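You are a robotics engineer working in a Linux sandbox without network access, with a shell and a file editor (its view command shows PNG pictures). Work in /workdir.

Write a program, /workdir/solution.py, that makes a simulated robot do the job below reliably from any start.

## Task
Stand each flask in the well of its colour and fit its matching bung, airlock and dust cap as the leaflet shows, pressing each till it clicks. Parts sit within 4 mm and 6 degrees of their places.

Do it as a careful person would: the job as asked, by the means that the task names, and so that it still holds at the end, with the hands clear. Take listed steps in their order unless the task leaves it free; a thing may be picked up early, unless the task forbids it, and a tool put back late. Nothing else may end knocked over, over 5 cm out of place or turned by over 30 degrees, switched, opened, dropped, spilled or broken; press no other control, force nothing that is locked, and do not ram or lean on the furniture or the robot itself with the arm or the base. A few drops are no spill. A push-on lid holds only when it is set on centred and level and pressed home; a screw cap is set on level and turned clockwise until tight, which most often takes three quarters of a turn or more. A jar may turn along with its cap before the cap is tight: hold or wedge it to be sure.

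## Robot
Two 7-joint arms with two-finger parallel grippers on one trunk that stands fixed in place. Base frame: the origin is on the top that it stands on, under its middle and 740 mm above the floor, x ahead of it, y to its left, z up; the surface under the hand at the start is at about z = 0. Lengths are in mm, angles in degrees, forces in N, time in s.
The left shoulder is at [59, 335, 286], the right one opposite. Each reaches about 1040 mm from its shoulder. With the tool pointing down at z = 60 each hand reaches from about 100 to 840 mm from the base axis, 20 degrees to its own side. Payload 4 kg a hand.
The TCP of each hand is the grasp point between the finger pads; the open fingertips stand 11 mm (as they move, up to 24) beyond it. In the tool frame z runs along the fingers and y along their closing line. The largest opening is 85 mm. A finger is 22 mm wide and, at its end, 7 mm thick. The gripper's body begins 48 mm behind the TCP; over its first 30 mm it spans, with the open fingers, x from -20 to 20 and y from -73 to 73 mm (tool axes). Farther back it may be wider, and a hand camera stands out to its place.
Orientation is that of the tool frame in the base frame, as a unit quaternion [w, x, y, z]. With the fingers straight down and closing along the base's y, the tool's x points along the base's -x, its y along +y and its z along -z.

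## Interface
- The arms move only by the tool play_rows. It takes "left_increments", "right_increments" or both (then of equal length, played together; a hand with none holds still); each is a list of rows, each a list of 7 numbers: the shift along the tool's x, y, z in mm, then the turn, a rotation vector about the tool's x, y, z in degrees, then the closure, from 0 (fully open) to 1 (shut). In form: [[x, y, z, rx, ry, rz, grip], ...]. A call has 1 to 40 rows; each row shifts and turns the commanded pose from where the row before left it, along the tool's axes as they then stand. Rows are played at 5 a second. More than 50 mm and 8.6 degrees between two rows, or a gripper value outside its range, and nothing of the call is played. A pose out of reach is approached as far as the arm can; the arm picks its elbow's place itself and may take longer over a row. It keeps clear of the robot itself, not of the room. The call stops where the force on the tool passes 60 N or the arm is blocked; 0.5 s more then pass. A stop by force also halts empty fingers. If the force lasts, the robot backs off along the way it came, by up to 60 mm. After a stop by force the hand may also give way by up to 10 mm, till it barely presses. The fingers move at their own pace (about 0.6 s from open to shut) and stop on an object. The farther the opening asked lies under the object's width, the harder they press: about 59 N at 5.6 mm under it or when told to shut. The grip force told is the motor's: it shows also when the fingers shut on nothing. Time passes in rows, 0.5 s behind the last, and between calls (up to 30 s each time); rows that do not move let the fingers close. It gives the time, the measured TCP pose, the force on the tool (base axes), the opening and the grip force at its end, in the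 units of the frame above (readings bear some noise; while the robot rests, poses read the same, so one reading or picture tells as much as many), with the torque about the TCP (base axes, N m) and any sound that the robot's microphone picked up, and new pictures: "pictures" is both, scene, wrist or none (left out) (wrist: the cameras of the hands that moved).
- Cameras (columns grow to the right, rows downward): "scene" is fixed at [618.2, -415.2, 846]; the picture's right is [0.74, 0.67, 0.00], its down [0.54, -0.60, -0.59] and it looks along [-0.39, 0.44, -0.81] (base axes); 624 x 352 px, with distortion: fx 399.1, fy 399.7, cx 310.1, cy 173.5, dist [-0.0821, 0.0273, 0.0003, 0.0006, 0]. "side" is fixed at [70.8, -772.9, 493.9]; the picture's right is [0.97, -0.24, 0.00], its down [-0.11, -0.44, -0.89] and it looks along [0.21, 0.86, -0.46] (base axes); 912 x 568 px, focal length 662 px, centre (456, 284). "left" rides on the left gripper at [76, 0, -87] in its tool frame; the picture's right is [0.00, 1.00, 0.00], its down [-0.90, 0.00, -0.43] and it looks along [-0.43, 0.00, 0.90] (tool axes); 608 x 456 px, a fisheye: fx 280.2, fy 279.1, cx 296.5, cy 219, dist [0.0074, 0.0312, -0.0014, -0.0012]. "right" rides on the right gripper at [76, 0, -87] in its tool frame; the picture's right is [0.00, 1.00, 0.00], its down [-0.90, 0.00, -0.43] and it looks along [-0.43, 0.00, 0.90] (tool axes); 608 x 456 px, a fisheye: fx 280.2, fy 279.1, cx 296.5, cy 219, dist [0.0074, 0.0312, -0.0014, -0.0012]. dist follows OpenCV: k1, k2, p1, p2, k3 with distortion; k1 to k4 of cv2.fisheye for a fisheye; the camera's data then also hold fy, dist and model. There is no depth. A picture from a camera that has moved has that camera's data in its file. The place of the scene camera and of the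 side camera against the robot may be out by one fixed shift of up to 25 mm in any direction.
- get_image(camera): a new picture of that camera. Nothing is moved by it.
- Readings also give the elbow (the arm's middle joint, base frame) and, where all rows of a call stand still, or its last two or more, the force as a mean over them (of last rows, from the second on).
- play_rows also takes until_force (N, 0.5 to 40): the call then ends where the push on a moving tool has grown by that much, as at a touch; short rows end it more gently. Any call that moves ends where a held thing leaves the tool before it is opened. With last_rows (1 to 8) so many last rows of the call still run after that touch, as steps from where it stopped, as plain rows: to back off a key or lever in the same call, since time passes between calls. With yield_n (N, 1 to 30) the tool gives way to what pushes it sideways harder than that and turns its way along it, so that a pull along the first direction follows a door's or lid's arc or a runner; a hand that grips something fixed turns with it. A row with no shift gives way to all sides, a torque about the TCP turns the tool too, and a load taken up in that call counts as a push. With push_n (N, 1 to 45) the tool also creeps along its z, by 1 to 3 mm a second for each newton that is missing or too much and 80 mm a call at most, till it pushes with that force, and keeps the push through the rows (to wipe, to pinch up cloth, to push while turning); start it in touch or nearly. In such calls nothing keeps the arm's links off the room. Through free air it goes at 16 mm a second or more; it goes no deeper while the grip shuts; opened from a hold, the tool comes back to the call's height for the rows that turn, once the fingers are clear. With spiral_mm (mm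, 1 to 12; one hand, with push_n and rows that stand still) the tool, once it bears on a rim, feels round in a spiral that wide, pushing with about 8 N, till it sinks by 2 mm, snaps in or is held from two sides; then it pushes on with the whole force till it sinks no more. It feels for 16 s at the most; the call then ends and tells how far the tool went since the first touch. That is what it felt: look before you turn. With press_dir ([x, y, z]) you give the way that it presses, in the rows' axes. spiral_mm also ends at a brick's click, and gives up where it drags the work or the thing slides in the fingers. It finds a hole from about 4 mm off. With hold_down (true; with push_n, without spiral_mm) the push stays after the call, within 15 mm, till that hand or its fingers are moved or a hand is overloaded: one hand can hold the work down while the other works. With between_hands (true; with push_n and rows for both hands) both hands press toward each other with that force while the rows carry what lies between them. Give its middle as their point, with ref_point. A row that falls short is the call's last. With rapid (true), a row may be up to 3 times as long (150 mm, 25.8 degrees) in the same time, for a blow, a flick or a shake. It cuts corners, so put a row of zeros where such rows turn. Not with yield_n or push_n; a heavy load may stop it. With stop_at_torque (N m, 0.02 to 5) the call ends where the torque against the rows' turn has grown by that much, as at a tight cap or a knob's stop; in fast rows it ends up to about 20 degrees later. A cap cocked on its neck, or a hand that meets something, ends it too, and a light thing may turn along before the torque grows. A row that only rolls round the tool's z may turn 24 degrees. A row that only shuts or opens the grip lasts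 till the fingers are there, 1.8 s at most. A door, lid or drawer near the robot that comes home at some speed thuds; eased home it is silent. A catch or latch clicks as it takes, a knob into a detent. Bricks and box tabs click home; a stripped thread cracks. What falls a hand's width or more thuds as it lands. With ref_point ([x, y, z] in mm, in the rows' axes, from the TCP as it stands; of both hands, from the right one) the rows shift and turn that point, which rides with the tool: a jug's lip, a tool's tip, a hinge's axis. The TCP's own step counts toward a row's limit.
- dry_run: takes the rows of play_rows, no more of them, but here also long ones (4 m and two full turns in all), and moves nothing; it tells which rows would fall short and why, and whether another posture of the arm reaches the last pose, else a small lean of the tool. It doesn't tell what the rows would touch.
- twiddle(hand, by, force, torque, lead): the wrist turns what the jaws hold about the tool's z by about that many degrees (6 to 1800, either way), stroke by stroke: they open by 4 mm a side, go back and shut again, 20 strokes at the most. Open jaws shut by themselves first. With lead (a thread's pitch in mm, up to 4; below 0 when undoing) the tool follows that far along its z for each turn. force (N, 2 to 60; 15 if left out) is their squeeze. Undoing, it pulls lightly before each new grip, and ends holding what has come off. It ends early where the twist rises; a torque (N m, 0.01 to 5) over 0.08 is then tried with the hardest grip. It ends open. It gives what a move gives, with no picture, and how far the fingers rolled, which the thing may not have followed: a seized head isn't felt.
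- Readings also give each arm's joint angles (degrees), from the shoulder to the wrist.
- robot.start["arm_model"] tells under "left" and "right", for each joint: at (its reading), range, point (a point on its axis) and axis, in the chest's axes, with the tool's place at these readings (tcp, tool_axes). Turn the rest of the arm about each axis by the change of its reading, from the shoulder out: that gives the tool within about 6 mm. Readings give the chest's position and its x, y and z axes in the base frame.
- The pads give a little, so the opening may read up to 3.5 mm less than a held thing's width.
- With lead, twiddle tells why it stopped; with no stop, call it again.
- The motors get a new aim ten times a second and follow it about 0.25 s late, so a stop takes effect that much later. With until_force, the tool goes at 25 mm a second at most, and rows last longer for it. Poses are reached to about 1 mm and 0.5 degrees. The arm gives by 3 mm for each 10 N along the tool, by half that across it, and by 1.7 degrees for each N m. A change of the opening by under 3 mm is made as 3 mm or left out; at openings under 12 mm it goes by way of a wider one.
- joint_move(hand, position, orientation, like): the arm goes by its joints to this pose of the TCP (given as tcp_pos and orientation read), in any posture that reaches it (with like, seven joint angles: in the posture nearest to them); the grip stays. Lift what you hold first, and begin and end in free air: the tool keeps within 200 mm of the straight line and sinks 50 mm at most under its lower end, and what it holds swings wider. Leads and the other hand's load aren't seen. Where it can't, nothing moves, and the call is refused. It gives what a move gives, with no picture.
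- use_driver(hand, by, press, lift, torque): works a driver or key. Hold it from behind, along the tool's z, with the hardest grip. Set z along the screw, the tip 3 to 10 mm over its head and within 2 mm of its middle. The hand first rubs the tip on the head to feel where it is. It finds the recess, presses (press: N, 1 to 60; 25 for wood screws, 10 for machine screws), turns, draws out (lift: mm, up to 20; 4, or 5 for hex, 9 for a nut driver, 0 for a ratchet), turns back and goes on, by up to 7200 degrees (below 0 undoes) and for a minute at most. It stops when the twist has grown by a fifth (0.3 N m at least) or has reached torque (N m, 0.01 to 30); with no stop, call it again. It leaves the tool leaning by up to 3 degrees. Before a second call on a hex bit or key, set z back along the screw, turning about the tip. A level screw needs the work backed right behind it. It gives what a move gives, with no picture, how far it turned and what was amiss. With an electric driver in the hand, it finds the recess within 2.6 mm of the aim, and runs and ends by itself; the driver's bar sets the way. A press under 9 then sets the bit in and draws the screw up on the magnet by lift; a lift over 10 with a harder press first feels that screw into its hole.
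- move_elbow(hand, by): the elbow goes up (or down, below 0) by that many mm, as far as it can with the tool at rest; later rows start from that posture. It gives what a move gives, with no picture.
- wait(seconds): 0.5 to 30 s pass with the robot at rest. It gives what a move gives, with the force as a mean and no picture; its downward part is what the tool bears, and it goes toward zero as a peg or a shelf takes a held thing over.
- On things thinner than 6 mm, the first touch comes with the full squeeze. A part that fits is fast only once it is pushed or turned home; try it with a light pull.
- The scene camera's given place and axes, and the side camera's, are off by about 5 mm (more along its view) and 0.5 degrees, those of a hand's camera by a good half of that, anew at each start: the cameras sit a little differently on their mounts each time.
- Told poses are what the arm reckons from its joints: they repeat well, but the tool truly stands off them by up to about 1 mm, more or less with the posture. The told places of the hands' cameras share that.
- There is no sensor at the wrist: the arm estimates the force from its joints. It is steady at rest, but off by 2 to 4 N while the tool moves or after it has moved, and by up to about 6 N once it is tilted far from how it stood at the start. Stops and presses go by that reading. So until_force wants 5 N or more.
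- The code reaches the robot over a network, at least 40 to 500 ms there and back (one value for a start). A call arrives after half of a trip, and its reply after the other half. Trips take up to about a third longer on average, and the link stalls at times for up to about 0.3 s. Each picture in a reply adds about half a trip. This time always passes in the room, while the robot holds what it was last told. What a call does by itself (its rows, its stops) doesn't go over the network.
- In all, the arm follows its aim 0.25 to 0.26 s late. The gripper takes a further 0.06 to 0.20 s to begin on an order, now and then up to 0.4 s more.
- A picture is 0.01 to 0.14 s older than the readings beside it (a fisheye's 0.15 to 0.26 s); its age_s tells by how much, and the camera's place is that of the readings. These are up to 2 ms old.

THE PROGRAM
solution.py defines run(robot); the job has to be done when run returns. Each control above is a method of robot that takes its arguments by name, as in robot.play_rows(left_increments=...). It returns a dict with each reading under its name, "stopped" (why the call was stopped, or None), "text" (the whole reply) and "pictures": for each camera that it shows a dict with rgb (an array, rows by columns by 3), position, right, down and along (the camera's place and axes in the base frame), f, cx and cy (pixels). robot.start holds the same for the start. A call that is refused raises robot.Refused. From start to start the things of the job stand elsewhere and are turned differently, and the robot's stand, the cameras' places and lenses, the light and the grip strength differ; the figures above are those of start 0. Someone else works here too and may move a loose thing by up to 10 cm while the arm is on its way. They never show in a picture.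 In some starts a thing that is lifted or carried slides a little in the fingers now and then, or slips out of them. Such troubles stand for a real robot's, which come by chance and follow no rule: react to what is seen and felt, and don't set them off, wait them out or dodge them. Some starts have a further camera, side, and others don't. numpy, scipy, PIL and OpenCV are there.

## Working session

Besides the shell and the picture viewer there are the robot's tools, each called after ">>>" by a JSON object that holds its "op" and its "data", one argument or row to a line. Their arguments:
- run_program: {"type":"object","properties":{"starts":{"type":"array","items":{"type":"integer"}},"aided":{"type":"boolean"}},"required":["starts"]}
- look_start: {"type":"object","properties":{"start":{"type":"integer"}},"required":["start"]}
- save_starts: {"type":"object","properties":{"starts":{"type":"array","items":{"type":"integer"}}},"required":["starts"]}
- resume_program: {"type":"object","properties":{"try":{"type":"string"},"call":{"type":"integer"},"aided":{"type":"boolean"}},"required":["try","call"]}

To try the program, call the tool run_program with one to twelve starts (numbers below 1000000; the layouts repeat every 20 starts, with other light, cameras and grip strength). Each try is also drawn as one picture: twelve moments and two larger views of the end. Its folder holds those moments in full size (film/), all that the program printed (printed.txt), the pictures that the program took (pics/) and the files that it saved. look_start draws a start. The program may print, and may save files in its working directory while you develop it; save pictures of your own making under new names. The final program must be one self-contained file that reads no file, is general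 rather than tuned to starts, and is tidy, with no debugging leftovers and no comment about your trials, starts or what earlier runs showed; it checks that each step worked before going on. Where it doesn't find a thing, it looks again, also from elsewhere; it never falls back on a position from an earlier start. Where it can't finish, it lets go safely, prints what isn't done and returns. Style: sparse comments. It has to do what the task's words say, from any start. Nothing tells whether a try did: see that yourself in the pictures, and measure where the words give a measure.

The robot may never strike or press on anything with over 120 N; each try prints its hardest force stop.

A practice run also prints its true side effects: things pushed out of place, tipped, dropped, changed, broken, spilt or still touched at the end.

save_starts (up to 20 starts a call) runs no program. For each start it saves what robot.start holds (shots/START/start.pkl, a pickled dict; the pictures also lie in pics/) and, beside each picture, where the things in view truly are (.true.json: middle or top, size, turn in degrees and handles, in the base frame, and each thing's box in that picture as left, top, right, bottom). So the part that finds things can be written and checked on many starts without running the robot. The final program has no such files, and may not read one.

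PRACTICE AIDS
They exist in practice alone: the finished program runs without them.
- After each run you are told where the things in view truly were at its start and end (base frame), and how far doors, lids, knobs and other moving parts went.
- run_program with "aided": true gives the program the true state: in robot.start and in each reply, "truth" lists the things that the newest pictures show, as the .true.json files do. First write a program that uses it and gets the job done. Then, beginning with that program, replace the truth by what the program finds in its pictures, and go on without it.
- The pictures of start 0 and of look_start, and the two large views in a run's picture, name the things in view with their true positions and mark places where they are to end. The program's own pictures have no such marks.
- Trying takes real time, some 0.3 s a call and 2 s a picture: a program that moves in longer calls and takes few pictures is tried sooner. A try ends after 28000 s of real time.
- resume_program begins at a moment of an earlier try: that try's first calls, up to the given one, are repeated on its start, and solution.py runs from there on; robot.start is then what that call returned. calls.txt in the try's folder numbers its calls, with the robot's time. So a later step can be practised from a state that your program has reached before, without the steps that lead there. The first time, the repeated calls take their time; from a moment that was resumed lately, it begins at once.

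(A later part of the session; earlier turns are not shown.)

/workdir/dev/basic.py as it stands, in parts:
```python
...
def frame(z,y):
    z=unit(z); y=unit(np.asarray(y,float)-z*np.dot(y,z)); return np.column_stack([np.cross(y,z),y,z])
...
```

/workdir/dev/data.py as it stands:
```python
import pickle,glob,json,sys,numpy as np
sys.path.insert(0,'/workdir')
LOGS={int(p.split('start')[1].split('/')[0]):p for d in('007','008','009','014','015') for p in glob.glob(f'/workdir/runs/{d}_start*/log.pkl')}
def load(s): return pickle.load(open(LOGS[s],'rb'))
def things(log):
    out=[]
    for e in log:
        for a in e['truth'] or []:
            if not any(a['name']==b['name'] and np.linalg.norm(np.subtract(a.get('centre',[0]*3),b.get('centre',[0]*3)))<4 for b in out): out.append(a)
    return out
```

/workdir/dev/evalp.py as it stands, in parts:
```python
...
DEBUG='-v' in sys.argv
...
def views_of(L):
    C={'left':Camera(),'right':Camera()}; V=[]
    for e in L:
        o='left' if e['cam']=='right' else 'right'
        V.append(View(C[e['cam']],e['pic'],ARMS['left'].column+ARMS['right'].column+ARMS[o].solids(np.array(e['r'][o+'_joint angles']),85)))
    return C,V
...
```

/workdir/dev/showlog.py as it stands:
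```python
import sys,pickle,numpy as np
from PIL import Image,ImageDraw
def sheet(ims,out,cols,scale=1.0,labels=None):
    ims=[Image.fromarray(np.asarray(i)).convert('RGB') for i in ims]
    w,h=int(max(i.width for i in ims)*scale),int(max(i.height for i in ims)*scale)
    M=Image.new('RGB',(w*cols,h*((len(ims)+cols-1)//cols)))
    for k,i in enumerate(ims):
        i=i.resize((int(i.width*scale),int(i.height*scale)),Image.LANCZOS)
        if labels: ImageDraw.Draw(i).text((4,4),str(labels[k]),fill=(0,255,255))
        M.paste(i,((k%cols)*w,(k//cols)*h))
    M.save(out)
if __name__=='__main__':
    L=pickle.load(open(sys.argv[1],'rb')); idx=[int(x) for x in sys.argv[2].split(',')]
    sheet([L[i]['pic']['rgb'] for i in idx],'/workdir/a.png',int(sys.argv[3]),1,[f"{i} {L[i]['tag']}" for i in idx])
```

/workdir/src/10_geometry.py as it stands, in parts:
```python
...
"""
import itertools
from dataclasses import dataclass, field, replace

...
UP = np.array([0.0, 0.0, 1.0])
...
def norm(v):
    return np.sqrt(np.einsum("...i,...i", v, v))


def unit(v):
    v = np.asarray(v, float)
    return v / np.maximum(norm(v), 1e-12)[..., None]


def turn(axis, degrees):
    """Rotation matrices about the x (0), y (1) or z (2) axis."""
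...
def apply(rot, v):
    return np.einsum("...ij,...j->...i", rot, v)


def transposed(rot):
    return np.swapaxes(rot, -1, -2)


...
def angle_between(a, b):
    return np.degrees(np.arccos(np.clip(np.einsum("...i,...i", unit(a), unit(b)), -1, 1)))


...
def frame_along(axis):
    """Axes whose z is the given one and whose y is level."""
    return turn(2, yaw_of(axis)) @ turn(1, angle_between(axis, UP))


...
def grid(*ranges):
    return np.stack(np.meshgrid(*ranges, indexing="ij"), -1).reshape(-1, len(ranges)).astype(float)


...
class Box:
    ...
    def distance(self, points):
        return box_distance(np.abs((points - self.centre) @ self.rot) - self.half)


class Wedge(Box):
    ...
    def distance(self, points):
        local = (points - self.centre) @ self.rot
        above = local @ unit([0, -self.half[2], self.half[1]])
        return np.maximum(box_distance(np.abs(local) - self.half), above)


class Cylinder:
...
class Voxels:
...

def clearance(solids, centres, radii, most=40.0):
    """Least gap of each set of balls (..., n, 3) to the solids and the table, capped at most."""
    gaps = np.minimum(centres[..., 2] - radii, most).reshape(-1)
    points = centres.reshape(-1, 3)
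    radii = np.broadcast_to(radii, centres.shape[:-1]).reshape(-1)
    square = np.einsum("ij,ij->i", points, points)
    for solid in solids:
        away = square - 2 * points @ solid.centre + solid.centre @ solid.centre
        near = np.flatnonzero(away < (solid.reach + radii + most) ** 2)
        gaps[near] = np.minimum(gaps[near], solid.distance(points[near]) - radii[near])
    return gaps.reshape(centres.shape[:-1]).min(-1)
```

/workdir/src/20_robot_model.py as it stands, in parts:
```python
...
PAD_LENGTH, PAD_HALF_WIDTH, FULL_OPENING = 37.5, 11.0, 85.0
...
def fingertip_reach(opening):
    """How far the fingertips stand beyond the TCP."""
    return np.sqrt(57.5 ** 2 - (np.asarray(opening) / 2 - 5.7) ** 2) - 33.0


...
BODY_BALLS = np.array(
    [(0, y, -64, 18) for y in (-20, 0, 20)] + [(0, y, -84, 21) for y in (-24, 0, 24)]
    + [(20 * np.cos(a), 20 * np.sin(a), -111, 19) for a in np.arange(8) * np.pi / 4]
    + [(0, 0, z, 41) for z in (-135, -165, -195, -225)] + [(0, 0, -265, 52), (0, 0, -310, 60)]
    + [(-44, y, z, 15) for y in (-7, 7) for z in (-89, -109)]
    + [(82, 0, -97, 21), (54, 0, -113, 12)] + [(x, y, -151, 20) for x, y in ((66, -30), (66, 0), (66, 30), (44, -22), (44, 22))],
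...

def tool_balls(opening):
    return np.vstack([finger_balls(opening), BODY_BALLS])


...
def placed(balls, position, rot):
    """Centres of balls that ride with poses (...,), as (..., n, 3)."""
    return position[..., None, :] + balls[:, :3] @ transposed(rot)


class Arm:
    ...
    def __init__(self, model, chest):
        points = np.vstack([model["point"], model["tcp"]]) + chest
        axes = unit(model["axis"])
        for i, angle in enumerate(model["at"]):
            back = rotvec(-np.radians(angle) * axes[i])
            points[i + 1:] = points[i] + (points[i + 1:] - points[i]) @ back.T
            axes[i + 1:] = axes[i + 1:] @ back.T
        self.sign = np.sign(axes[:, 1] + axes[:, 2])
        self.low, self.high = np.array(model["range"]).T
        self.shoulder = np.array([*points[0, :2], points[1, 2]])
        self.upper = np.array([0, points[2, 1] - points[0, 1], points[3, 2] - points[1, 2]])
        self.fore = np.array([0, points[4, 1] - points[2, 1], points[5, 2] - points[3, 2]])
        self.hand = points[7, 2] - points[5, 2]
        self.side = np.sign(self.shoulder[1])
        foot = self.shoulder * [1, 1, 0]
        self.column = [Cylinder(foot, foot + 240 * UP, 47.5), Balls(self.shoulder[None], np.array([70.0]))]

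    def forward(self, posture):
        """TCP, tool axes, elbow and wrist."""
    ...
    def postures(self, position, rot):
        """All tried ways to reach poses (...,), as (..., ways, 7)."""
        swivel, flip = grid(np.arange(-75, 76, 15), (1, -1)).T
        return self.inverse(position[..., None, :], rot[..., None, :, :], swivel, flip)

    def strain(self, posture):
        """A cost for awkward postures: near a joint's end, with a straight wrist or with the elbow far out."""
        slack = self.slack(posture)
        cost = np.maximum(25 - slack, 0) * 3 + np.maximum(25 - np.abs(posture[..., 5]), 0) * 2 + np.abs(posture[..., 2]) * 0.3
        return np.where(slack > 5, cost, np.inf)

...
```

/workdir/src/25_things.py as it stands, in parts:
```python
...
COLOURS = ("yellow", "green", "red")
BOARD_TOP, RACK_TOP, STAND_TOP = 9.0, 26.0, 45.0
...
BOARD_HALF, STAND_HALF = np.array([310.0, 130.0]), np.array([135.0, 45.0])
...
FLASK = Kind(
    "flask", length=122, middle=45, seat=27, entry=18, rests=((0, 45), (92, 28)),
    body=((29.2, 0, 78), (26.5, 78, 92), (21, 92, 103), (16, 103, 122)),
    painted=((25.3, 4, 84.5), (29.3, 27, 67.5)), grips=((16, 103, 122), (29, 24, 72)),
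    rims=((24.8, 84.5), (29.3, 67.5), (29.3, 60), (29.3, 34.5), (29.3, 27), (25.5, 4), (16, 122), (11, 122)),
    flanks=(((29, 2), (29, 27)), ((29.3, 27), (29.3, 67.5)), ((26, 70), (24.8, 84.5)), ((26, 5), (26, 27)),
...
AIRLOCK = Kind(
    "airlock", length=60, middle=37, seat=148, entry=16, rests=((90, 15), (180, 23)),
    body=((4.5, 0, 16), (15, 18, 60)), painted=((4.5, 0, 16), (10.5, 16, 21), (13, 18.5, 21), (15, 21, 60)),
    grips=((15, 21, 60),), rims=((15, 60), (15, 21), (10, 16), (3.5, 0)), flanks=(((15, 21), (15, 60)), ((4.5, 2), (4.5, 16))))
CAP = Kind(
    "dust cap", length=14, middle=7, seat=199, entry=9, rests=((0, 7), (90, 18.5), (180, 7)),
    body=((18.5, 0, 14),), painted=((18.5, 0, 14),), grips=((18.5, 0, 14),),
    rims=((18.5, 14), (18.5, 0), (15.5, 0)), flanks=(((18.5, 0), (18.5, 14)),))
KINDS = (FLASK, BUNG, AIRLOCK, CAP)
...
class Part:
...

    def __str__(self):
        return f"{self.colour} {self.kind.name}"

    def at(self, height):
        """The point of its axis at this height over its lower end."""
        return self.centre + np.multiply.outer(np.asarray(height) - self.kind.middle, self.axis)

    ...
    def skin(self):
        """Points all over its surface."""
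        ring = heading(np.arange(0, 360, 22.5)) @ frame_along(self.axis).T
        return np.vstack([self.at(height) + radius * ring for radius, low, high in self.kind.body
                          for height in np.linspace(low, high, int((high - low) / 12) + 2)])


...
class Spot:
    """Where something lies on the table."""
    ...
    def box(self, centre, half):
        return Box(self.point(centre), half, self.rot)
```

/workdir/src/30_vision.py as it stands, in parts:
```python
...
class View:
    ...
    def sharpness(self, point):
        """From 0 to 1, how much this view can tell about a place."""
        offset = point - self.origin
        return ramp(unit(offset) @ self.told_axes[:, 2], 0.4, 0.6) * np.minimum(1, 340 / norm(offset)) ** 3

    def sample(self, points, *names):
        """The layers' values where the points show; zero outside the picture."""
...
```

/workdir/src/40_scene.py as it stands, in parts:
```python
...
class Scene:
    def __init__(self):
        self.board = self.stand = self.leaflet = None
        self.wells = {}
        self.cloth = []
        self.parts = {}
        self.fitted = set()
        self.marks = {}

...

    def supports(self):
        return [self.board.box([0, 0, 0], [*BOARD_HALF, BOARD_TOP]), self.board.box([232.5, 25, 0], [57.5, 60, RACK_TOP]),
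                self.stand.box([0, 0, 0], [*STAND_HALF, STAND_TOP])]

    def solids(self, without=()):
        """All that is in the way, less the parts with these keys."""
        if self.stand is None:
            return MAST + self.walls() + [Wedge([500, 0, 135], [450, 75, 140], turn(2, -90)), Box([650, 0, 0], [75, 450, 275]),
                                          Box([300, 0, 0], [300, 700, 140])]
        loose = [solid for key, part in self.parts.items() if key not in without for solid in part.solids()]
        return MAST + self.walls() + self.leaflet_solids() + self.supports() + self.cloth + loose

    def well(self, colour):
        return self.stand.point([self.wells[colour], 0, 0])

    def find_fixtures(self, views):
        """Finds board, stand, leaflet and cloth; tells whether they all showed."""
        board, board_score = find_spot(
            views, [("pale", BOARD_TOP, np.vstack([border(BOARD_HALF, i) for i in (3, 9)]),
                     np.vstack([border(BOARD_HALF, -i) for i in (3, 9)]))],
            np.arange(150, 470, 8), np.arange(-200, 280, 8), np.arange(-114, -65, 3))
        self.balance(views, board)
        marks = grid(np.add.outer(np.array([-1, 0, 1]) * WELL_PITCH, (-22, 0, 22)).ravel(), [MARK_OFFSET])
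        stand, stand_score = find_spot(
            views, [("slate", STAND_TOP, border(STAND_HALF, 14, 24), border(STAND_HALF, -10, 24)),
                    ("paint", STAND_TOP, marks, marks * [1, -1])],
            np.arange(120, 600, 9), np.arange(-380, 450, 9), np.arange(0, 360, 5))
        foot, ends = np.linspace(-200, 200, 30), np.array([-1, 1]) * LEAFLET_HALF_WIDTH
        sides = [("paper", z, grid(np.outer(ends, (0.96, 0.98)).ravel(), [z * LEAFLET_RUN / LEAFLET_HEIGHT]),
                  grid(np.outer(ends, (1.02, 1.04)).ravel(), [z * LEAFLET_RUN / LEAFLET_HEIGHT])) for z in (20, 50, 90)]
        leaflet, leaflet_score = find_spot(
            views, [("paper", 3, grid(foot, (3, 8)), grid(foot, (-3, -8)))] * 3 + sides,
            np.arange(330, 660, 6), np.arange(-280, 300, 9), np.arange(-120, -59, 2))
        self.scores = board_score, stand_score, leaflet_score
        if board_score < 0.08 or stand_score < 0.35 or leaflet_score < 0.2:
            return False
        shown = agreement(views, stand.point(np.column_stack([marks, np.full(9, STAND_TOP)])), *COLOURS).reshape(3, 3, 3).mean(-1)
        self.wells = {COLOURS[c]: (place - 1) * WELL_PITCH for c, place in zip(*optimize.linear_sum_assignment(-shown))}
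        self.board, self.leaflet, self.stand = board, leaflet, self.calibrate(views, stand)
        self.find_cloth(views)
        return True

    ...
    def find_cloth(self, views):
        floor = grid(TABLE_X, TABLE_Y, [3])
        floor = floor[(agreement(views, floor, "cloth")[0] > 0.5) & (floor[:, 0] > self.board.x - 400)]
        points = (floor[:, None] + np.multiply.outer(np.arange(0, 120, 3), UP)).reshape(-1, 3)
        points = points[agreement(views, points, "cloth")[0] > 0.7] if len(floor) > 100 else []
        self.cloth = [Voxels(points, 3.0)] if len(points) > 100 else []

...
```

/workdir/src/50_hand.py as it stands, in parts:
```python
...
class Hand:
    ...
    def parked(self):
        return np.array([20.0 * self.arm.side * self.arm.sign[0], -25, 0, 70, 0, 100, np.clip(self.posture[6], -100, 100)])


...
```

```bash
cd /workdir && python3 - <<'E'
p='src/10_geometry.py'; s=open(p).read()
s=s.replace('''def clearance(solids, centres, radii, most=40.0):
    """Least gap of each set of balls (..., n, 3) to the solids and the table, capped at most."""
    gaps = np.minimum(centres[..., 2] - radii, most).reshape(-1)''','''def clearance(solids, centres, radii, most=40.0, table=0.0):
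    """Least gap of each set of balls (..., n, 3) to the solids and the table, capped at most."""
    gaps = np.minimum(centres[..., 2] - radii - table, most).reshape(-1)''')
s=s.replace("import itertools\n","import functools\nimport itertools\n")
open(p,'w').write(s)
E
cat > src/45_planning.py <<'E'
# ---------------------------------------------------------------- planning grasps

HOVER = 75.0
ROLLS = turn(2, np.arange(0, 360, 15))
FINGER_ROOM = {8.0: 0.0, 5.0: 1.0, 3.0: 3.0}   # room left beside a part by the open fingers: its cost


@dataclass(frozen=True, eq=False)
class Grasp:
    part: Part       # in the tool's frame
    width: float
    cost: float

    @property
    def endwise(self):
        return abs(self.part.axis[1]) > 0.7


@dataclass(frozen=True, eq=False)
class Stance:
    """A pose of the tool in which it holds a part, with a clear way straight up."""
    grasp: Grasp
    position: np.ndarray
    rot: np.ndarray
    opening: float
    cost: float
    posture: np.ndarray = None   # at hovering height


def pad_contact(part, disc):
    """How long a line of the disc surely lies between the pads, and the middle of that line."""
    radius, low, high = disc
    line = part.at(np.arange(low + 0.25, high, 0.5))
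    shifted = line + np.array([(2, 0, 0), (-2, 0, 0), (0, 0, 1.5), (0, 0, -1.5)])[:, None]
    depth = fingertip_reach(2 * radius) - shifted[..., 2]
    inside = (np.abs(shifted[..., 0]) < PAD_HALF_WIDTH) & (depth > 0) & (depth < PAD_LENGTH)
    return inside.sum(1).min() / 2, line[inside.any(0)].mean(0) if inside.any() else line[0]


def fouls(part, width, solids):
    """Whether the tool, shut on a part, comes too near to the part's wider sections or to solids in the tool's frame."""
    balls = tool_balls(width)
    own = [Cylinder(part.at(low), part.at(high), radius - 3.5 * (radius < width / 2 + 0.4)) for radius, low, high in part.kind.body]
    return clearance(own + solids, balls[:, :3], balls[:, 3], table=-np.inf) < 2.5


@functools.cache
def grasps_of(kind):
    """All sound ways to hold a kind, cheapest first."""
    found = []
    for disc, slant in itertools.product(kind.grips, np.arange(-165, 181, 15)):
        radius, low, high = disc
        axis, tip, span = turn(1, 180 - slant) @ UP, fingertip_reach(2 * radius), (high - low) / 2
        xs = np.arange(-4, 5) * (2 + span * abs(axis[0]) / 4)
        for x, depth in itertools.product(xs, np.arange(-span * abs(axis[2]) // 1, 22 + span * abs(axis[2]), 1.5 + span / 15)):
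            part = Part(kind, "", np.array([x, 0, tip - depth]) + (kind.middle - low - span) * axis, axis)
            contact, middle = pad_contact(part, disc)
            if contact >= 5 and not fouls(part, 2 * radius, []):
                lever = abs((part.centre - middle) @ axis) * abs(axis[0]) if kind is FLASK else 0
                cost = 50 / contact + 0.03 * middle[0] ** 2 + 0.04 * abs(tip - 12 - middle[2]) + 4 * lever / contact
                found.append(Grasp(part, 2 * radius, cost))
    if kind is not FLASK:
        found += [Grasp(Part(kind, "", np.array([0, side * (kind.middle - kind.length / 2), fingertip_reach(kind.length) - depth]),
                             np.array([0.0, side, 0])), kind.length, 12 + 30 / depth) for side in (-1, 1) for depth in (5, 8, 11)]
    return sorted(found, key=lambda grasp: grasp.cost)


def below(part):
    """The solids on which a part sits when fitted, wherever it is now."""
    under = KINDS[:KINDS.index(part.kind)]
    return [solid for kind in under for solid in
            replace(part, kind=kind, centre=part.at(kind.seat + kind.middle - part.kind.seat)).solids()]


@functools.cache
def fitting_grasps(kind):
    return [grasp for grasp in grasps_of(kind) if not grasp.endwise and grasp.part.axis[2] < 0.3
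            and not fouls(grasp.part, grasp.width, below(grasp.part))]


def stances(part, grasps, ground, solids, avoid=()):
    """Clear stances at a part, about cheapest first, one for each way the tool can be turned."""
    held = np.array([[grasp.part.centre, grasp.part.axis] for grasp in grasps])
    rots = frame_along(part.axis) @ ROLLS @ transposed(frame_along(held[:, 1]))[:, None]
    positions = part.centre - apply(rots, held[:, None, 0])
    tilts = angle_between(rots[..., 2], -UP)
    costs = np.array([grasp.cost for grasp in grasps])[:, None] + (tilts / 40) ** 2
    for position, rot in avoid:
        costs = costs + 6 * (norm(positions - position) < 25) * (np.einsum("...ij,ij", rots, rot) > 2.85)
    for i, grasp in enumerate(grasps):
        tips = grid((-11, 11), (-grasp.width / 2, grasp.width / 2), [fingertip_reach(grasp.width)])
        costs[i, (placed(tips, positions[i], rots[i])[..., 2].min(-1) < max(part.skin()[:, 2].min() - 10, 1.5)) | (tilts[i] > 106)] = np.inf
    order = np.column_stack(np.unravel_index(np.argsort(costs, axis=None), costs.shape))[:np.isfinite(costs).sum()]
    solids = [solid for solid in solids if solid.distance(part.centre[None])[0] < 480]
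    done = set()

    def gap(balls, position, rot, others, heights):
        centres = placed(balls, position + np.multiply.outer(heights, UP), rot)
        low = clearance(ground, centres[0], balls[:, 3], most=4) + 1.5
        return low if low < 3.5 else clearance(others, centres.reshape(-1, 3), np.tile(balls[:, 3], len(heights)), most=12) + 1

    for i, j in order:
        grasp, position, rot = grasps[i], positions[i, j], rots[i, j]
        key = (j, grasp.width, *np.round(held[i, 1], 2))
        if key in done:
            continue
        shut = gap(tool_balls(grasp.width), position, rot, solids, [0.0])
        if shut < 3.5:
            continue
        for room, cost in FINGER_ROOM.items():
            opening = min(grasp.width + 2 * room, FULL_OPENING)
            wide = gap(tool_balls(opening), position, rot, solids + part.solids(shrink=3), [0, 8, 18, 32, 50, HOVER])
            if wide >= 3.5:
                done.add(key)
                yield Stance(grasp, position, rot, opening, costs[i, j] + cost + 12 / (min(shut, wide) - 1))
                break


def reached(arm, options, solids, start):
    """The cheapest of the stances, with the posture for it, when the arm comes from a posture; or None."""
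    if not options:
        return None
    positions, rots = np.array([s.position for s in options]), np.array([s.rot for s in options])
    low, high = arm.postures(positions, rots), arm.postures(positions + HOVER * UP, rots)
    costs = np.array([s.cost for s in options])[:, None] + (arm.strain(low) + arm.strain(high)) / 40
    costs = np.nan_to_num(costs + np.abs(high - start).max(-1) / 90 + (np.abs(high - low).max(-1) / 25) ** 2, nan=np.inf, posinf=np.inf)
    for i, j in np.column_stack(np.unravel_index(np.argsort(costs, axis=None), costs.shape))[:min(np.isfinite(costs).sum(), 120)]:
        if np.abs(high[i, j] - low[i, j]).max() < 60 and arm.gap(np.array([low[i, j], high[i, j]]), solids, BODY_BALLS).min() > 6:
            return replace(options[i], cost=costs[i, j], posture=high[i, j])
    return None


class Planner:
    """Finds a hand, and its stances, to take one part and put it somewhere."""

    def __init__(self, scene, part, hands, avoid=()):
        self.part, self.hands, self.avoid = part, hands, avoid
        self.ground = scene.supports()[:1]
        self.solids = [solid for solid in scene.solids(without=[part.key]) if solid is not self.ground[0]]
        self.solids += [solid for hand in hands for solid in hand.arm.column]
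        self.on_top = [solid for key, other in scene.parts.items() if key != part.key for solid in other.solids(shrink=4)]

    def buried(self):
        return clearance(self.on_top, (self.part.skin() + np.multiply.outer([8, 20, 40], UP)[:, None]).reshape(-1, 3), 0.0, table=-np.inf) < 0

    def room(self, hand):
        """What an arm has to keep off while the other one is parked."""
        return self.ground + self.solids + hand.other.arm.solids(hand.other.arm.parked, FULL_OPENING)

    def placing(self, hand, grasp, goal, start):
        return reached(hand.arm, list(stances(goal, [grasp], self.ground, self.solids)), self.room(hand), start)

    def best(self, grasps, goal):
        """The cheapest (hand, pick, place), or None."""
        best, least, found = None, np.inf, 0
        places = functools.cache(lambda grasp: list(stances(goal, [grasp], self.ground, self.solids)))
        for pick in stances(self.part, grasps, self.ground, self.solids, self.avoid):
            if found > 14 or pick.cost + pick.grasp.cost > least + 3:
                break
            for hand in self.hands if places(pick.grasp) else ():
                take = reached(hand.arm, [pick], self.room(hand), hand.posture)
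                if take is not None and take.cost + min(place.cost for place in places(pick.grasp)) < least:
                    place = reached(hand.arm, places(pick.grasp), self.room(hand), take.posture)
                    if place is not None and take.cost + place.cost < least:
                        best, least = (hand, take, place), take.cost + place.cost
                found += take is not None and best is not None
        return best


E
python3 - <<'E'
p='/workdir/src/25_things.py'; s=open(p).read()
s=s.replace('''    def __str__(self):
        return f"{self.colour} {self.kind.name}"
''','''    key = property(lambda self: (self.kind, self.colour))

    def __str__(self):
        return f"{self.colour} {self.kind.name}"
''')
open(p,'w').write(s)
p='/workdir/src/20_robot_model.py'; s=open(p).read()
s=s.replace('''def tool_balls(opening):''','''@functools.lru_cache(64)
def tool_balls(opening):''')
s=s.replace('''        foot = self.shoulder * [1, 1, 0]
''','''        self.parked = np.array([20 * self.side * self.sign[0], -25, 0, 70, 0, 100, 0])
        foot = self.shoulder * [1, 1, 0]
''')
open(p,'w').write(s)
p='/workdir/src/40_scene.py'; s=open(p).read()
s=s.replace('''    def supports(self):
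        return [self.board.box([0, 0, 0], [*BOARD_HALF, BOARD_TOP]), self.board.box([232.5, 25, 0], [57.5, 60, RACK_TOP]),
                self.stand.box([0, 0, 0], [*STAND_HALF, STAND_TOP])]

''','')
s=s.replace("self.supports()","self.supports")
s=s.replace('''        self.find_cloth(views)
''','''        self.supports = [board.box([0, 0, 0], [*BOARD_HALF, BOARD_TOP]), board.box([232.5, 25, 0], [57.5, 60, RACK_TOP]),
                         self.stand.box([0, 0, 0], [*STAND_HALF, STAND_TOP])]
        self.find_cloth(views)
''')
s=s.replace("        self.cloth = []\n        self.parts","        self.supports, self.cloth = [], []\n        self.parts")
s=s.replace('''    def find_fixtures(''','''    def seated(self, kind, colour):
        return Part(kind, colour, self.well(colour) + (kind.seat + kind.middle) * UP, UP)

    def find_fixtures(''')
open(p,'w').write(s)
p='/workdir/src/45_planning.py'; s=open(p).read()
s=s.replace("scene.supports()","scene.supports")
open(p,'w').write(s)
E
cat > dev/evalg.py <<'E'
import sys; sys.path.insert(0,'dev')
from evalp import *
def scene_of(s):
    d=pickle.load(open(f'/tmp/scene{s}.pkl','rb')); S=Scene(); S.board,S.stand,S.leaflet=(Spot(**d[k]) for k in('board','stand','leaflet')); S.wells=d['wells']
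    b=S.board; S.supports=[b.box([0, 0, 0], [*BOARD_HALF, BOARD_TOP]), b.box([232.5, 25, 0], [57.5, 60, RACK_TOP]),S.stand.box([0, 0, 0], [*STAND_HALF, STAND_TOP])]
    for c in d['cloth']: v=Voxels.__new__(Voxels); vars(v).update(c); S.cloth.append(v)
    for n,c,p,a in d['parts']:
        k=[k for k in KINDS if k.name==n][0]; S.parts[k,c]=Part(k,c,p,-a if k is CAP and a[2]<0 else a)
    return S
class FH:
    def __init__(s,n): s.name=n; s.arm=ARMS[n]; s.posture=s.arm.parked
H=[FH('left'),FH('right')]; H[0].other,H[1].other=H[1],H[0]
def show(plan):
    h,a,b=plan; g=a.grasp.part
    con=max(pad_contact(g,d)[0] for d in g.kind.grips if abs(2*d[0]-a.grasp.width)<.1) if not a.grasp.endwise else 0
    return f"{h.name[0]} w{a.grasp.width:.0f} slant {np.degrees(np.arctan2(g.axis[0],-g.axis[2])):.0f} con {con} open+{(a.opening-a.grasp.width)/2:.0f}/{(b.opening-a.grasp.width)/2:.0f} tilt {angle_between(a.rot[:,2],-UP):.0f}/{angle_between(b.rot[:,2],-UP):.0f} cost {a.grasp.cost:.1f} {a.cost:.1f} {b.cost:.1f} q {np.round(a.posture).astype(int)} {np.round(b.posture).astype(int)}"
if __name__=='__main__':
    t=time.time(); print([(len(grasps_of(k)),len(fitting_grasps(k))) for k in KINDS],time.time()-t, ARMS['left'].forward(ARMS['left'].parked)[::2])
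    for s in [int(a) for a in sys.argv[1:] if a.isdigit()] or range(20,40):
        S=scene_of(s); print('==',s)
        for k in KINDS:
            todo=sorted(COLOURS,key=lambda c:S.parts[k,c].axis[2])
            while todo:
                for c in todo:
                    t=time.time(); P=Planner(S,S.parts[k,c],H); plan=None if P.buried() else P.best(fitting_grasps(k),S.seated(k,c))
                    if plan is None or DEBUG or S.parts[k,c].axis[2]<.99 and k is not AIRLOCK or plan[1].cost+plan[2].cost>19 or time.time()-t>4: print('  ',str(P.part).ljust(15),np.round(P.part.centre).astype(int),'t%.0f'%angle_between(P.part.axis,UP),show(plan) if plan else 'NONE buried=%s'%P.buried(),'%.1fs'%(time.time()-t),flush=True)
                    if plan: break
                todo.remove(c); S.parts[k,c]=S.seated(k,c)
E
export OMP_NUM_THREADS=1; timeout 500 python3 dev/evalg.py -v 20 29
```

```text
[(1483, 1036), (2232, 243), (2149, 891), (2235, 1334)] 4.076813220977783 (array([268.97710423, 405.1045015 , 636.04093762]), array([-111.04773973,  280.31983358,  667.305033  ]))
== 20
   red flask       [407 249  54] t0 NONE buried=False 32.7s
   yellow flask    [424 334  54] t0 NONE buried=False 24.2s
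   green flask     [260 229  54] t0 NONE buried=False 29.2s
   red flask       [407 249  54] t0 NONE buried=False 31.9s
   yellow flask    [424 334  54] t0 NONE buried=False 23.7s
   red flask       [407 249  54] t0 NONE buried=False 29.1s
   yellow bung     [157 -14  15] t63 NONE buried=False 3.5s
   red bung        [ 190 -189   24] t0 NONE buried=False 10.6s
   green bung      [210 305  24] t0 NONE buried=False 9.4s
   yellow bung     [157 -14  15] t63 NONE buried=False 3.6s
   red bung        [ 190 -189   24] t0 NONE buried=False 10.2s
   yellow bung     [157 -14  15] t63 NONE buried=False 3.4s
   red airlock     [ 363 -276   15] t90 NONE buried=False 1.9s
   green airlock   [ 303 -356   15] t90 NONE buried=False 0.6s
   yellow airlock  [ 425 -131   24] t90 NONE buried=False 4.5s
   red airlock     [ 363 -276   15] t90 NONE buried=False 2.0s
   green airlock   [ 303 -356   15] t90 NONE buried=False 0.6s
   red airlock     [ 363 -276   15] t90 NONE buried=False 2.0s
   yellow dust cap [257  38  16] t0 NONE buried=False 9.7s
   green dust cap  [ 245 -207   16] t0 NONE buried=False 6.9s
   red dust cap    [ 81 -34   7] t0 NONE buried=False 4.5s
   yellow dust cap [257  38  16] t0 NONE buried=False 10.3s
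   green dust cap  [ 245 -207   16] t0 NONE buried=False 6.9s
   yellow dust cap [257  38  16] t0 NONE buried=False 10.0s
== 29
   yellow flask    [410 442  28] t92 NONE buried=False 2.5s
   red flask       [390 262  53] t0 NONE buried=False 31.0s
   green flask     [210 328  54] t0 NONE buried=False 24.4s
   yellow flask    [410 442  28] t92 NONE buried=False 2.6s
   red flask       [390 262  53] t0 NONE buried=False 30.7s
   yellow flask    [410 442  28] t92 NONE buried=False 2.9s
   red bung        [164 176  15] t90 NONE buried=False 1.9s
   green bung      [269 149  24] t0 NONE buried=False 7.6s
   yellow bung     [120 -69  15] t0 NONE buried=False 7.9s
   red bung        [164 176  15] t90 NONE buried=False 1.8s
   green bung      [269 149  24] t0 NONE buried=False 7.8s
   red bung        [164 176  15] t90 NONE buried=False 1.8s
   green airlock   [ 421 -213   24] t90 NONE buried=False 5.2s
   yellow airlock  [ 429 -130   24] t90 NONE buried=False 5.0s
   red airlock     [ 245 -164   24] t90 NONE buried=False 2.2s
   green airlock   [ 421 -213   24] t90 NONE buried=False 5.2s
   yellow airlock  [ 429 -130   24] t90 NONE buried=False 5.4s
   green airlock   [ 421 -213   24] t90 NONE buried=False 5.3s
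   yellow dust cap [119  16   7] t0 NONE buried=False 6.4s
   green dust cap  [ 227 -231   16] t0 NONE buried=False 9.3s
   red dust cap    [241 -33  16] t0 NONE buried=False 10.4s
   yellow dust cap [119  16   7] t0 NONE buried=False 6.7s
   green dust cap  [ 227 -231   16] t0 NONE buried=False 9.3s
   yellow dust cap [119  16   7] t0 NONE buried=False 6.8s
```

```bash
cd /workdir && python3 - <<'E'
p='/workdir/src/45_planning.py'; s=open(p).read()
s=s.replace('''        self.solids = [solid for solid in scene.solids(without=[part.key]) if solid is not self.ground[0]]
        self.solids += [solid for hand in hands for solid in hand.arm.column]
''','''        self.things = [solid for solid in scene.solids(without=[part.key]) if solid is not self.ground[0]]
        self.solids = self.things + hands[0].arm.column + hands[0].other.arm.column
''')
s=s.replace('''        return self.ground + self.solids + hand.other.arm.solids(hand.other.arm.parked, FULL_OPENING)''','''        other = hand.other.arm
        return self.ground + self.things + other.column + other.solids(other.parked, FULL_OPENING)''')
s=s.replace("np.tile(balls[:, 3], len(heights)), most=12) + 1","np.tile(balls[:, 3], len(heights)), 12, -np.inf) + 1")
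open(p,'w').write(s)
E
export OMP_NUM_THREADS=1; timeout 500 python3 dev/evalg.py -v 20 29
```

```text
[(1483, 1036), (2232, 243), (2149, 891), (2235, 1334)] 4.3334221839904785 (array([268.97710423, 405.1045015 , 636.04093762]), array([-111.04773973,  280.31983358,  667.305033  ]))
== 20
   red flask       [407 249  54] t0 l w58 slant -30 con 30.0 open+8/8 tilt 30/30 cost 2.5 7.8 7.3 q [ 31  33   0 103  23  68  32] [44 36  0 93 15 78 24] 0.6s
   yellow flask    [424 334  54] t0 l w58 slant -30 con 30.0 open+8/8 tilt 30/30 cost 2.5 7.9 7.6 q [ 0 40  0 88  1 82  2] [ 39  47   0  69 -18  88 -34] 0.4s
   green flask     [260 229  54] t0 r w32 slant 0 con 13.0 open+8/8 tilt 0/0 cost 4.1 6.5 5.8 q [70 43  0 60  0 77 38] [51 28  0 84  0 68 39] 7.3s
   yellow bung     [157 -14  15] t63 l w31 slant -60 con 9.5 open+8/8 tilt 14/60 cost 7.0 9.7 14.5 q [ 81  31   0 108   7  54 -79] [ 19  42   0  86 -51  90 -45] 0.4s
   red bung        [ 190 -189   24] t0 l w31 slant 0 con 10.0 open+8/8 tilt 0/0 cost 5.3 7.6 9.4 q [76 40  0 83  0 56 88] [ 32  11   0 105   0  64  58] 0.2s
   green bung      [210 305  24] t0 r w31 slant 0 con 10.0 open+8/8 tilt 0/0 cost 5.3 7.6 9.2 q [ 77  56   0  50   0  74 -92] [  51   27    0   82    0   71 -111] 0.3s
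   red airlock     [ 363 -276   15] t90 r w30 slant -90 con 22.0 open+8/8 tilt 15/90 cost 2.6 5.1 9.9 q [  6  28   0 114  -4  52  81] [ 92  52   0 102  88  91  26] 0.6s
   green airlock   [ 303 -356   15] t90 NONE buried=False 0.6s
   yellow airlock  [ 425 -131   24] t90 r w30 slant -90 con 22.0 open+8/8 tilt 15/90 cost 2.5 8.0 9.7 q [ 20  35   0  99 -13  57  52] [ -4  48   0 118 -72  94 -13] 0.6s
   green airlock   [ 303 -356   15] t90 NONE buried=False 0.6s
   yellow dust cap [257  38  16] t0 r w37 slant 0 con 10.5 open+8/8 tilt 0/0 cost 5.0 7.3 8.8 q [ 62  29   0 109   0  42  73] [44 16  0 89  0 75 46] 0.6s
   green dust cap  [ 245 -207   16] t0 l w37 slant 0 con 10.5 open+8/8 tilt 0/0 cost 5.0 7.3 8.8 q [ 71  45   0  76   0  59 -76] [ 42  16   0  90   0  75 -57] 1.0s
   red dust cap    [ 81 -34   7] t0 l w37 slant 15 con 8.5 open+8/8 tilt 15/15 cost 6.3 9.6 10.7 q [ 68  33 -15 107  -2  52 141] [ 24  17   0  89  -9  86 143] 1.6s
== 29
   yellow flask    [410 442  28] t92 l w58 slant 75 con 23.0 open+8/8 tilt 17/75 cost 2.7 4.8 9.0 q [-31  30   0 111 -19  49 -45] [  79   53    0  114 -126  -82   11] 1.1s
   red flask       [390 262  53] t0 l w58 slant -30 con 30.0 open+8/8 tilt 30/30 cost 2.5 7.9 7.5 q [12 38  0 94  1 79  1] [ 42  48   0  68 -13  91 -24] 0.5s
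   green flask     [210 328  54] t0 r w32 slant 0 con 13.0 open+8/8 tilt 0/0 cost 4.1 6.8 6.2 q [77 59  0 27  0 94 31] [53 28  0 84  0 68 37] 5.5s
   red bung        [164 176  15] t90 r w31 slant 60 con 9.5 open+8/8 tilt 30/60 cost 7.0 10.0 14.8 q [98 44  0 89 35 58 57] [ 12  39   0  93 -46  91 142] 0.7s
   green bung      [269 149  24] t0 r w31 slant 0 con 10.0 open+8/8 tilt 0/0 cost 5.3 7.5 9.0 q [66 39  0 86  0 55 80] [53 27  0 82  0 71 82] 0.2s
   yellow bung     [120 -69  15] t0 l w31 slant 0 con 10.0 open+8/8 tilt 0/0 cost 5.3 7.7 9.5 q [ 81  28   0 111   0  42  84] [ 32   9   0 108   0  63  58] 0.2s
   green airlock   [ 421 -213   24] t90 r w30 slant 75 con 23.0 open+8/8 tilt 15/75 cost 2.3 6.9 8.4 q [  7  31   0 108 -16  52 -43] [ 101   42   15  101   63   80 -141] 0.6s
   yellow airlock  [ 429 -130   24] t90 l w30 slant 75 con 23.0 open+3/8 tilt 15/75 cost 2.3 10.1 8.6 q [57 57  0 52 10 82 41] [-31  46 -30 102 -38  87 140] 0.6s
   red airlock     [ 245 -164   24] t90 l w30 slant -90 con 21.5 open+8/8 tilt 15/90 cost 2.6 8.4 10.4 q [77 35  0 98 18 38 27] [104  52  15 108  68  87  24] 1.6s
   yellow dust cap [119  16   7] t0 r w37 slant 0 con 10.5 open+8/8 tilt 0/0 cost 5.0 8.8 9.1 q [ 69  25 -15 121  11  35  66] [ 58  36   0  57   0  87 122] 0.8s
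   green dust cap  [ 227 -231   16] t0 l w37 slant 0 con 10.5 open+8/8 tilt 0/0 cost 5.0 7.3 8.9 q [73 47  0 71  0 61 93] [ 43  13   0  93   0  74 107] 0.5s
   red dust cap    [241 -33  16] t0 l w37 slant 0 con 10.5 open+8/8 tilt 0/0 cost 5.0 7.3 8.8 q [ 63  28   0 111   0  41  -4] [51 21  0 81  0 77  9] 0.5s
```

```bash
cd /workdir && python3 - <<'E'
p='/workdir/src/45_planning.py'; s=open(p).read()
s=s.replace('''    return [grasp for grasp in grasps_of(kind) if not grasp.endwise and grasp.part.axis[2] < 0.3
            and not fouls(grasp.part, grasp.width, below(grasp.part))]''','''    return [replace(grasp, cost=grasp.cost + 0.5 * (angle_between(grasp.part.axis, -UP) / 40) ** 2) for grasp in grasps_of(kind)
            if not grasp.endwise and grasp.part.axis[2] < 0.3 and not fouls(grasp.part, grasp.width, below(grasp.part))]''')
s=s.replace("+ 4 * lever / contact","+ 4 * lever / contact + radius / 6")
s=s.replace("found > 14","found > 24")
s=s.replace("(arm.strain(low) + arm.strain(high)) / 40","(arm.strain(low) + arm.strain(high)) / 40")
open(p,'w').write(s)
p='/workdir/src/20_robot_model.py'; s=open(p).read()
s=s.replace('''near a joint's end, with a straight wrist or with the elbow far out."""''','''near a joint's end, with a straight wrist or elbow, or with the elbow far out."""''')
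s=s.replace('''        return np.where(slack > 5, cost, np.inf)''','''        return np.where(slack > 5, cost + np.maximum(75 - posture[..., 3], 0), np.inf)''')
open(p,'w').write(s)
E
export OMP_NUM_THREADS=1; (timeout 550 python3 dev/evalg.py 20 21 22 23 24 25 26 27 28 29 > /tmp/e1.txt 2>&1 & timeout 550 python3 dev/evalg.py 30 31 32 33 34 35 36 37 38 39 > /tmp/e2.txt 2>&1; wait); cat /tmp/e1.txt /tmp/e2.txt | sed 's/ q \[.*\]//' | awk '/==/||/NONE/||/flask.*t[1-9]/||/t[1-9][0-9]* .*cost [0-9.]* [0-9.]* (1[6-9]|2)/||/cost [0-9.]* (1[4-9]|2)/'
```

```text
== 20
   yellow bung     [157 -14  15] t63 l w31 slant -60 con 9.5 open+8/8 tilt 14/60 cost 10.7 13.4 18.2 1.0s
   green airlock   [ 303 -356   15] t90 NONE buried=False 0.7s
   green airlock   [ 303 -356   15] t90 NONE buried=False 0.7s
== 21
   red flask       [486 212  47] t51 l w58 slant -45 con 31.0 open+8/8 tilt 12/45 cost 7.4 11.3 11.3 1.8s
   red airlock     [ 301 -383   15] t90 l w30 slant -75 con 12.0 open+5/8 tilt 21/75 cost 9.1 16.0 14.8 0.9s
== 22
== 23
   green flask     [102 248  28] t92 r w58 slant 75 con 18.5 open+8/8 tilt 34/75 cost 10.6 17.8 17.6 1.4s
   green airlock   [ 410 -226   24] t90 NONE buried=False 1.3s
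   green airlock   [ 410 -226   24] t90 NONE buried=False 1.4s
== 24
   green airlock   [ 356 -213   24] t90 NONE buried=False 1.4s
   green airlock   [ 356 -213   24] t90 NONE buried=False 1.4s
== 25
   red flask       [498 153  44] t60 l w58 slant -45 con 31.0 open+8/8 tilt 15/45 cost 7.4 11.1 11.4 1.4s
   red bung        [161 146  15] t63 r w31 slant 0 con 10.0 open+8/8 tilt 63/0 cost 7.9 14.2 12.6 0.8s
   red airlock     [ 208 -317   18] t108 l w30 slant 105 con 8.0 open+8/8 tilt 3/105 cost 13.9 18.7 26.8 1.1s
   yellow airlock  [ 493 -102   15] t90 r w30 slant -60 con 13.5 open+5/8 tilt 33/60 cost 7.8 15.7 12.7 0.9s
== 26
   red bung        [157  59  15] t63 r w31 slant 45 con 8.0 open+8/8 tilt 18/45 cost 10.8 13.6 16.6 0.7s
== 27
== 28
   green bung      [148  15  15] t90 r w31 slant -90 con 8.5 open+8/8 tilt 15/90 cost 12.5 15.8 21.9 0.7s
   yellow airlock  [413 -48  24] t90 l w30 slant -105 con 23.0 open+8/8 tilt 15/105 cost 8.3 11.0 17.5 1.9s
   red airlock     [ 410 -276   24] t90 r w30 slant -105 con 11.0 open+8/8 tilt 21/105 cost 10.9 16.2 21.5 1.6s
== 29
   yellow flask    [410 442  28] t92 l w58 slant 75 con 23.0 open+8/8 tilt 17/75 cost 9.3 11.4 15.6 1.0s
   red bung        [164 176  15] t90 r w31 slant 45 con 8.0 open+8/8 tilt 45/45 cost 10.8 14.8 16.7 1.1s
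== 30
   yellow flask    [253 384  28] t92 l w58 slant 75 con 23.0 open+8/8 tilt 23/75 cost 9.3 13.8 17.9 1.4s
   green airlock   [ 359 -412   15] t90 r w30 slant -90 con 21.5 open+8/8 tilt 15/90 cost 7.5 13.4 16.1 0.9s
== 31
   green flask     [232 359  54] t0 r w58 slant 0 con 11.0 open+8/8 tilt 0/0 cost 9.6 19.8 14.5 6.1s
   red airlock     [ 355 -316   15] t90 r w30 slant -105 con 22.0 open+8/8 tilt 21/105 cost 8.5 12.1 19.4 0.8s
== 32
   red bung        [208 334  15] t63 r w31 slant 75 con 9.0 open+8/8 tilt 12/75 cost 11.2 14.3 20.5 1.6s
   red airlock     [ 406 -241   24] t90 NONE buried=False 1.3s
   red airlock     [ 406 -241   24] t90 NONE buried=False 1.4s
== 33
   green flask     [109 144  28] t92 r w58 slant 45 con 31.0 open+8/8 tilt 47/45 cost 7.4 12.1 11.5 1.3s
== 34
   green flask     [ 61 135  28] t92 r w58 slant -45 con 31.0 open+8/8 tilt 47/45 cost 7.4 13.2 11.7 1.5s
   yellow flask    [266 353  28] t92 l w32 slant 90 con 14.0 open+8/5 tilt 30/90 cost 28.8 35.2 41.7 1.7s
   green airlock   [ 205 -259   24] t90 NONE buried=False 1.3s
   green airlock   [ 205 -259   24] t90 NONE buried=False 1.3s
   green airlock   [ 205 -259   24] t90 NONE buried=False 1.3s
== 35
   red flask       [507 204  27] t92 l w58 slant 60 con 25.0 open+8/8 tilt 35/60 cost 8.4 12.3 13.4 1.0s
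   yellow airlock  [ 520 -132   15] t90 r w30 slant 75 con 19.0 open+3/8 tilt 21/75 cost 7.2 16.2 13.9 1.1s
== 36
== 37
   red bung        [398 349  15] t90 l w31 slant 60 con 9.5 open+8/8 tilt 30/60 cost 10.7 13.1 18.9 0.7s
   yellow airlock  [ 386 -142   24] t90 NONE buried=False 1.3s
== 38
   green flask     [124  80  27] t92 r w58 slant -60 con 25.0 open+8/8 tilt 35/60 cost 8.8 13.3 14.4 1.3s
   yellow flask    [396 384  28] t92 l w32 slant -90 con 9.5 open+8/8 tilt 45/90 cost 41.5 47.6 52.3 2.1s
== 39
```

```bash
cd /workdir && cat > dev/t.py <<'E'
import sys; sys.path.insert(0,'dev')
from evalg import *
from showlog import sheet
ims=[];lab=[]
for s,k,c in [(20,AIRLOCK,'green'),(23,AIRLOCK,'green'),(24,AIRLOCK,'green'),(32,AIRLOCK,'red'),(34,AIRLOCK,'green'),(34,FLASK,'yellow'),(38,FLASK,'yellow'),(28,AIRLOCK,'red'),(21,AIRLOCK,'red'),(25,AIRLOCK,'red'),(31,FLASK,'green'),(23,FLASK,'green')]:
    S=scene_of(s); p=S.parts[k,c]; L=load(s); C,V=views_of(L)
    v=max(V,key=lambda v:v.sharpness(p.centre)*unit(v.origin-p.centre)[2]**3*v.sample(p.centre+grid((-50,0,50),(-50,0,50),[0]),'seen')[0].mean()**3)
    t=np.arange(110,-110,-.7); pts=(p.centre+grid(t,t,[0])).reshape(len(t),len(t),3); im=np.uint8(np.clip(v.sample(pts,'rgb')[0]*255,0,255))
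    for sol in S.solids():
        m=np.abs(sol.distance(pts.reshape(-1,3))).reshape(len(t),-1)<.4; im[m]=(255,255,255)
    ims.append(im); lab.append(f'{s} {p}')
sheet(ims,'a.png',4,1,lab)
E
python3 dev/t.py
```

```text
(no output)
```

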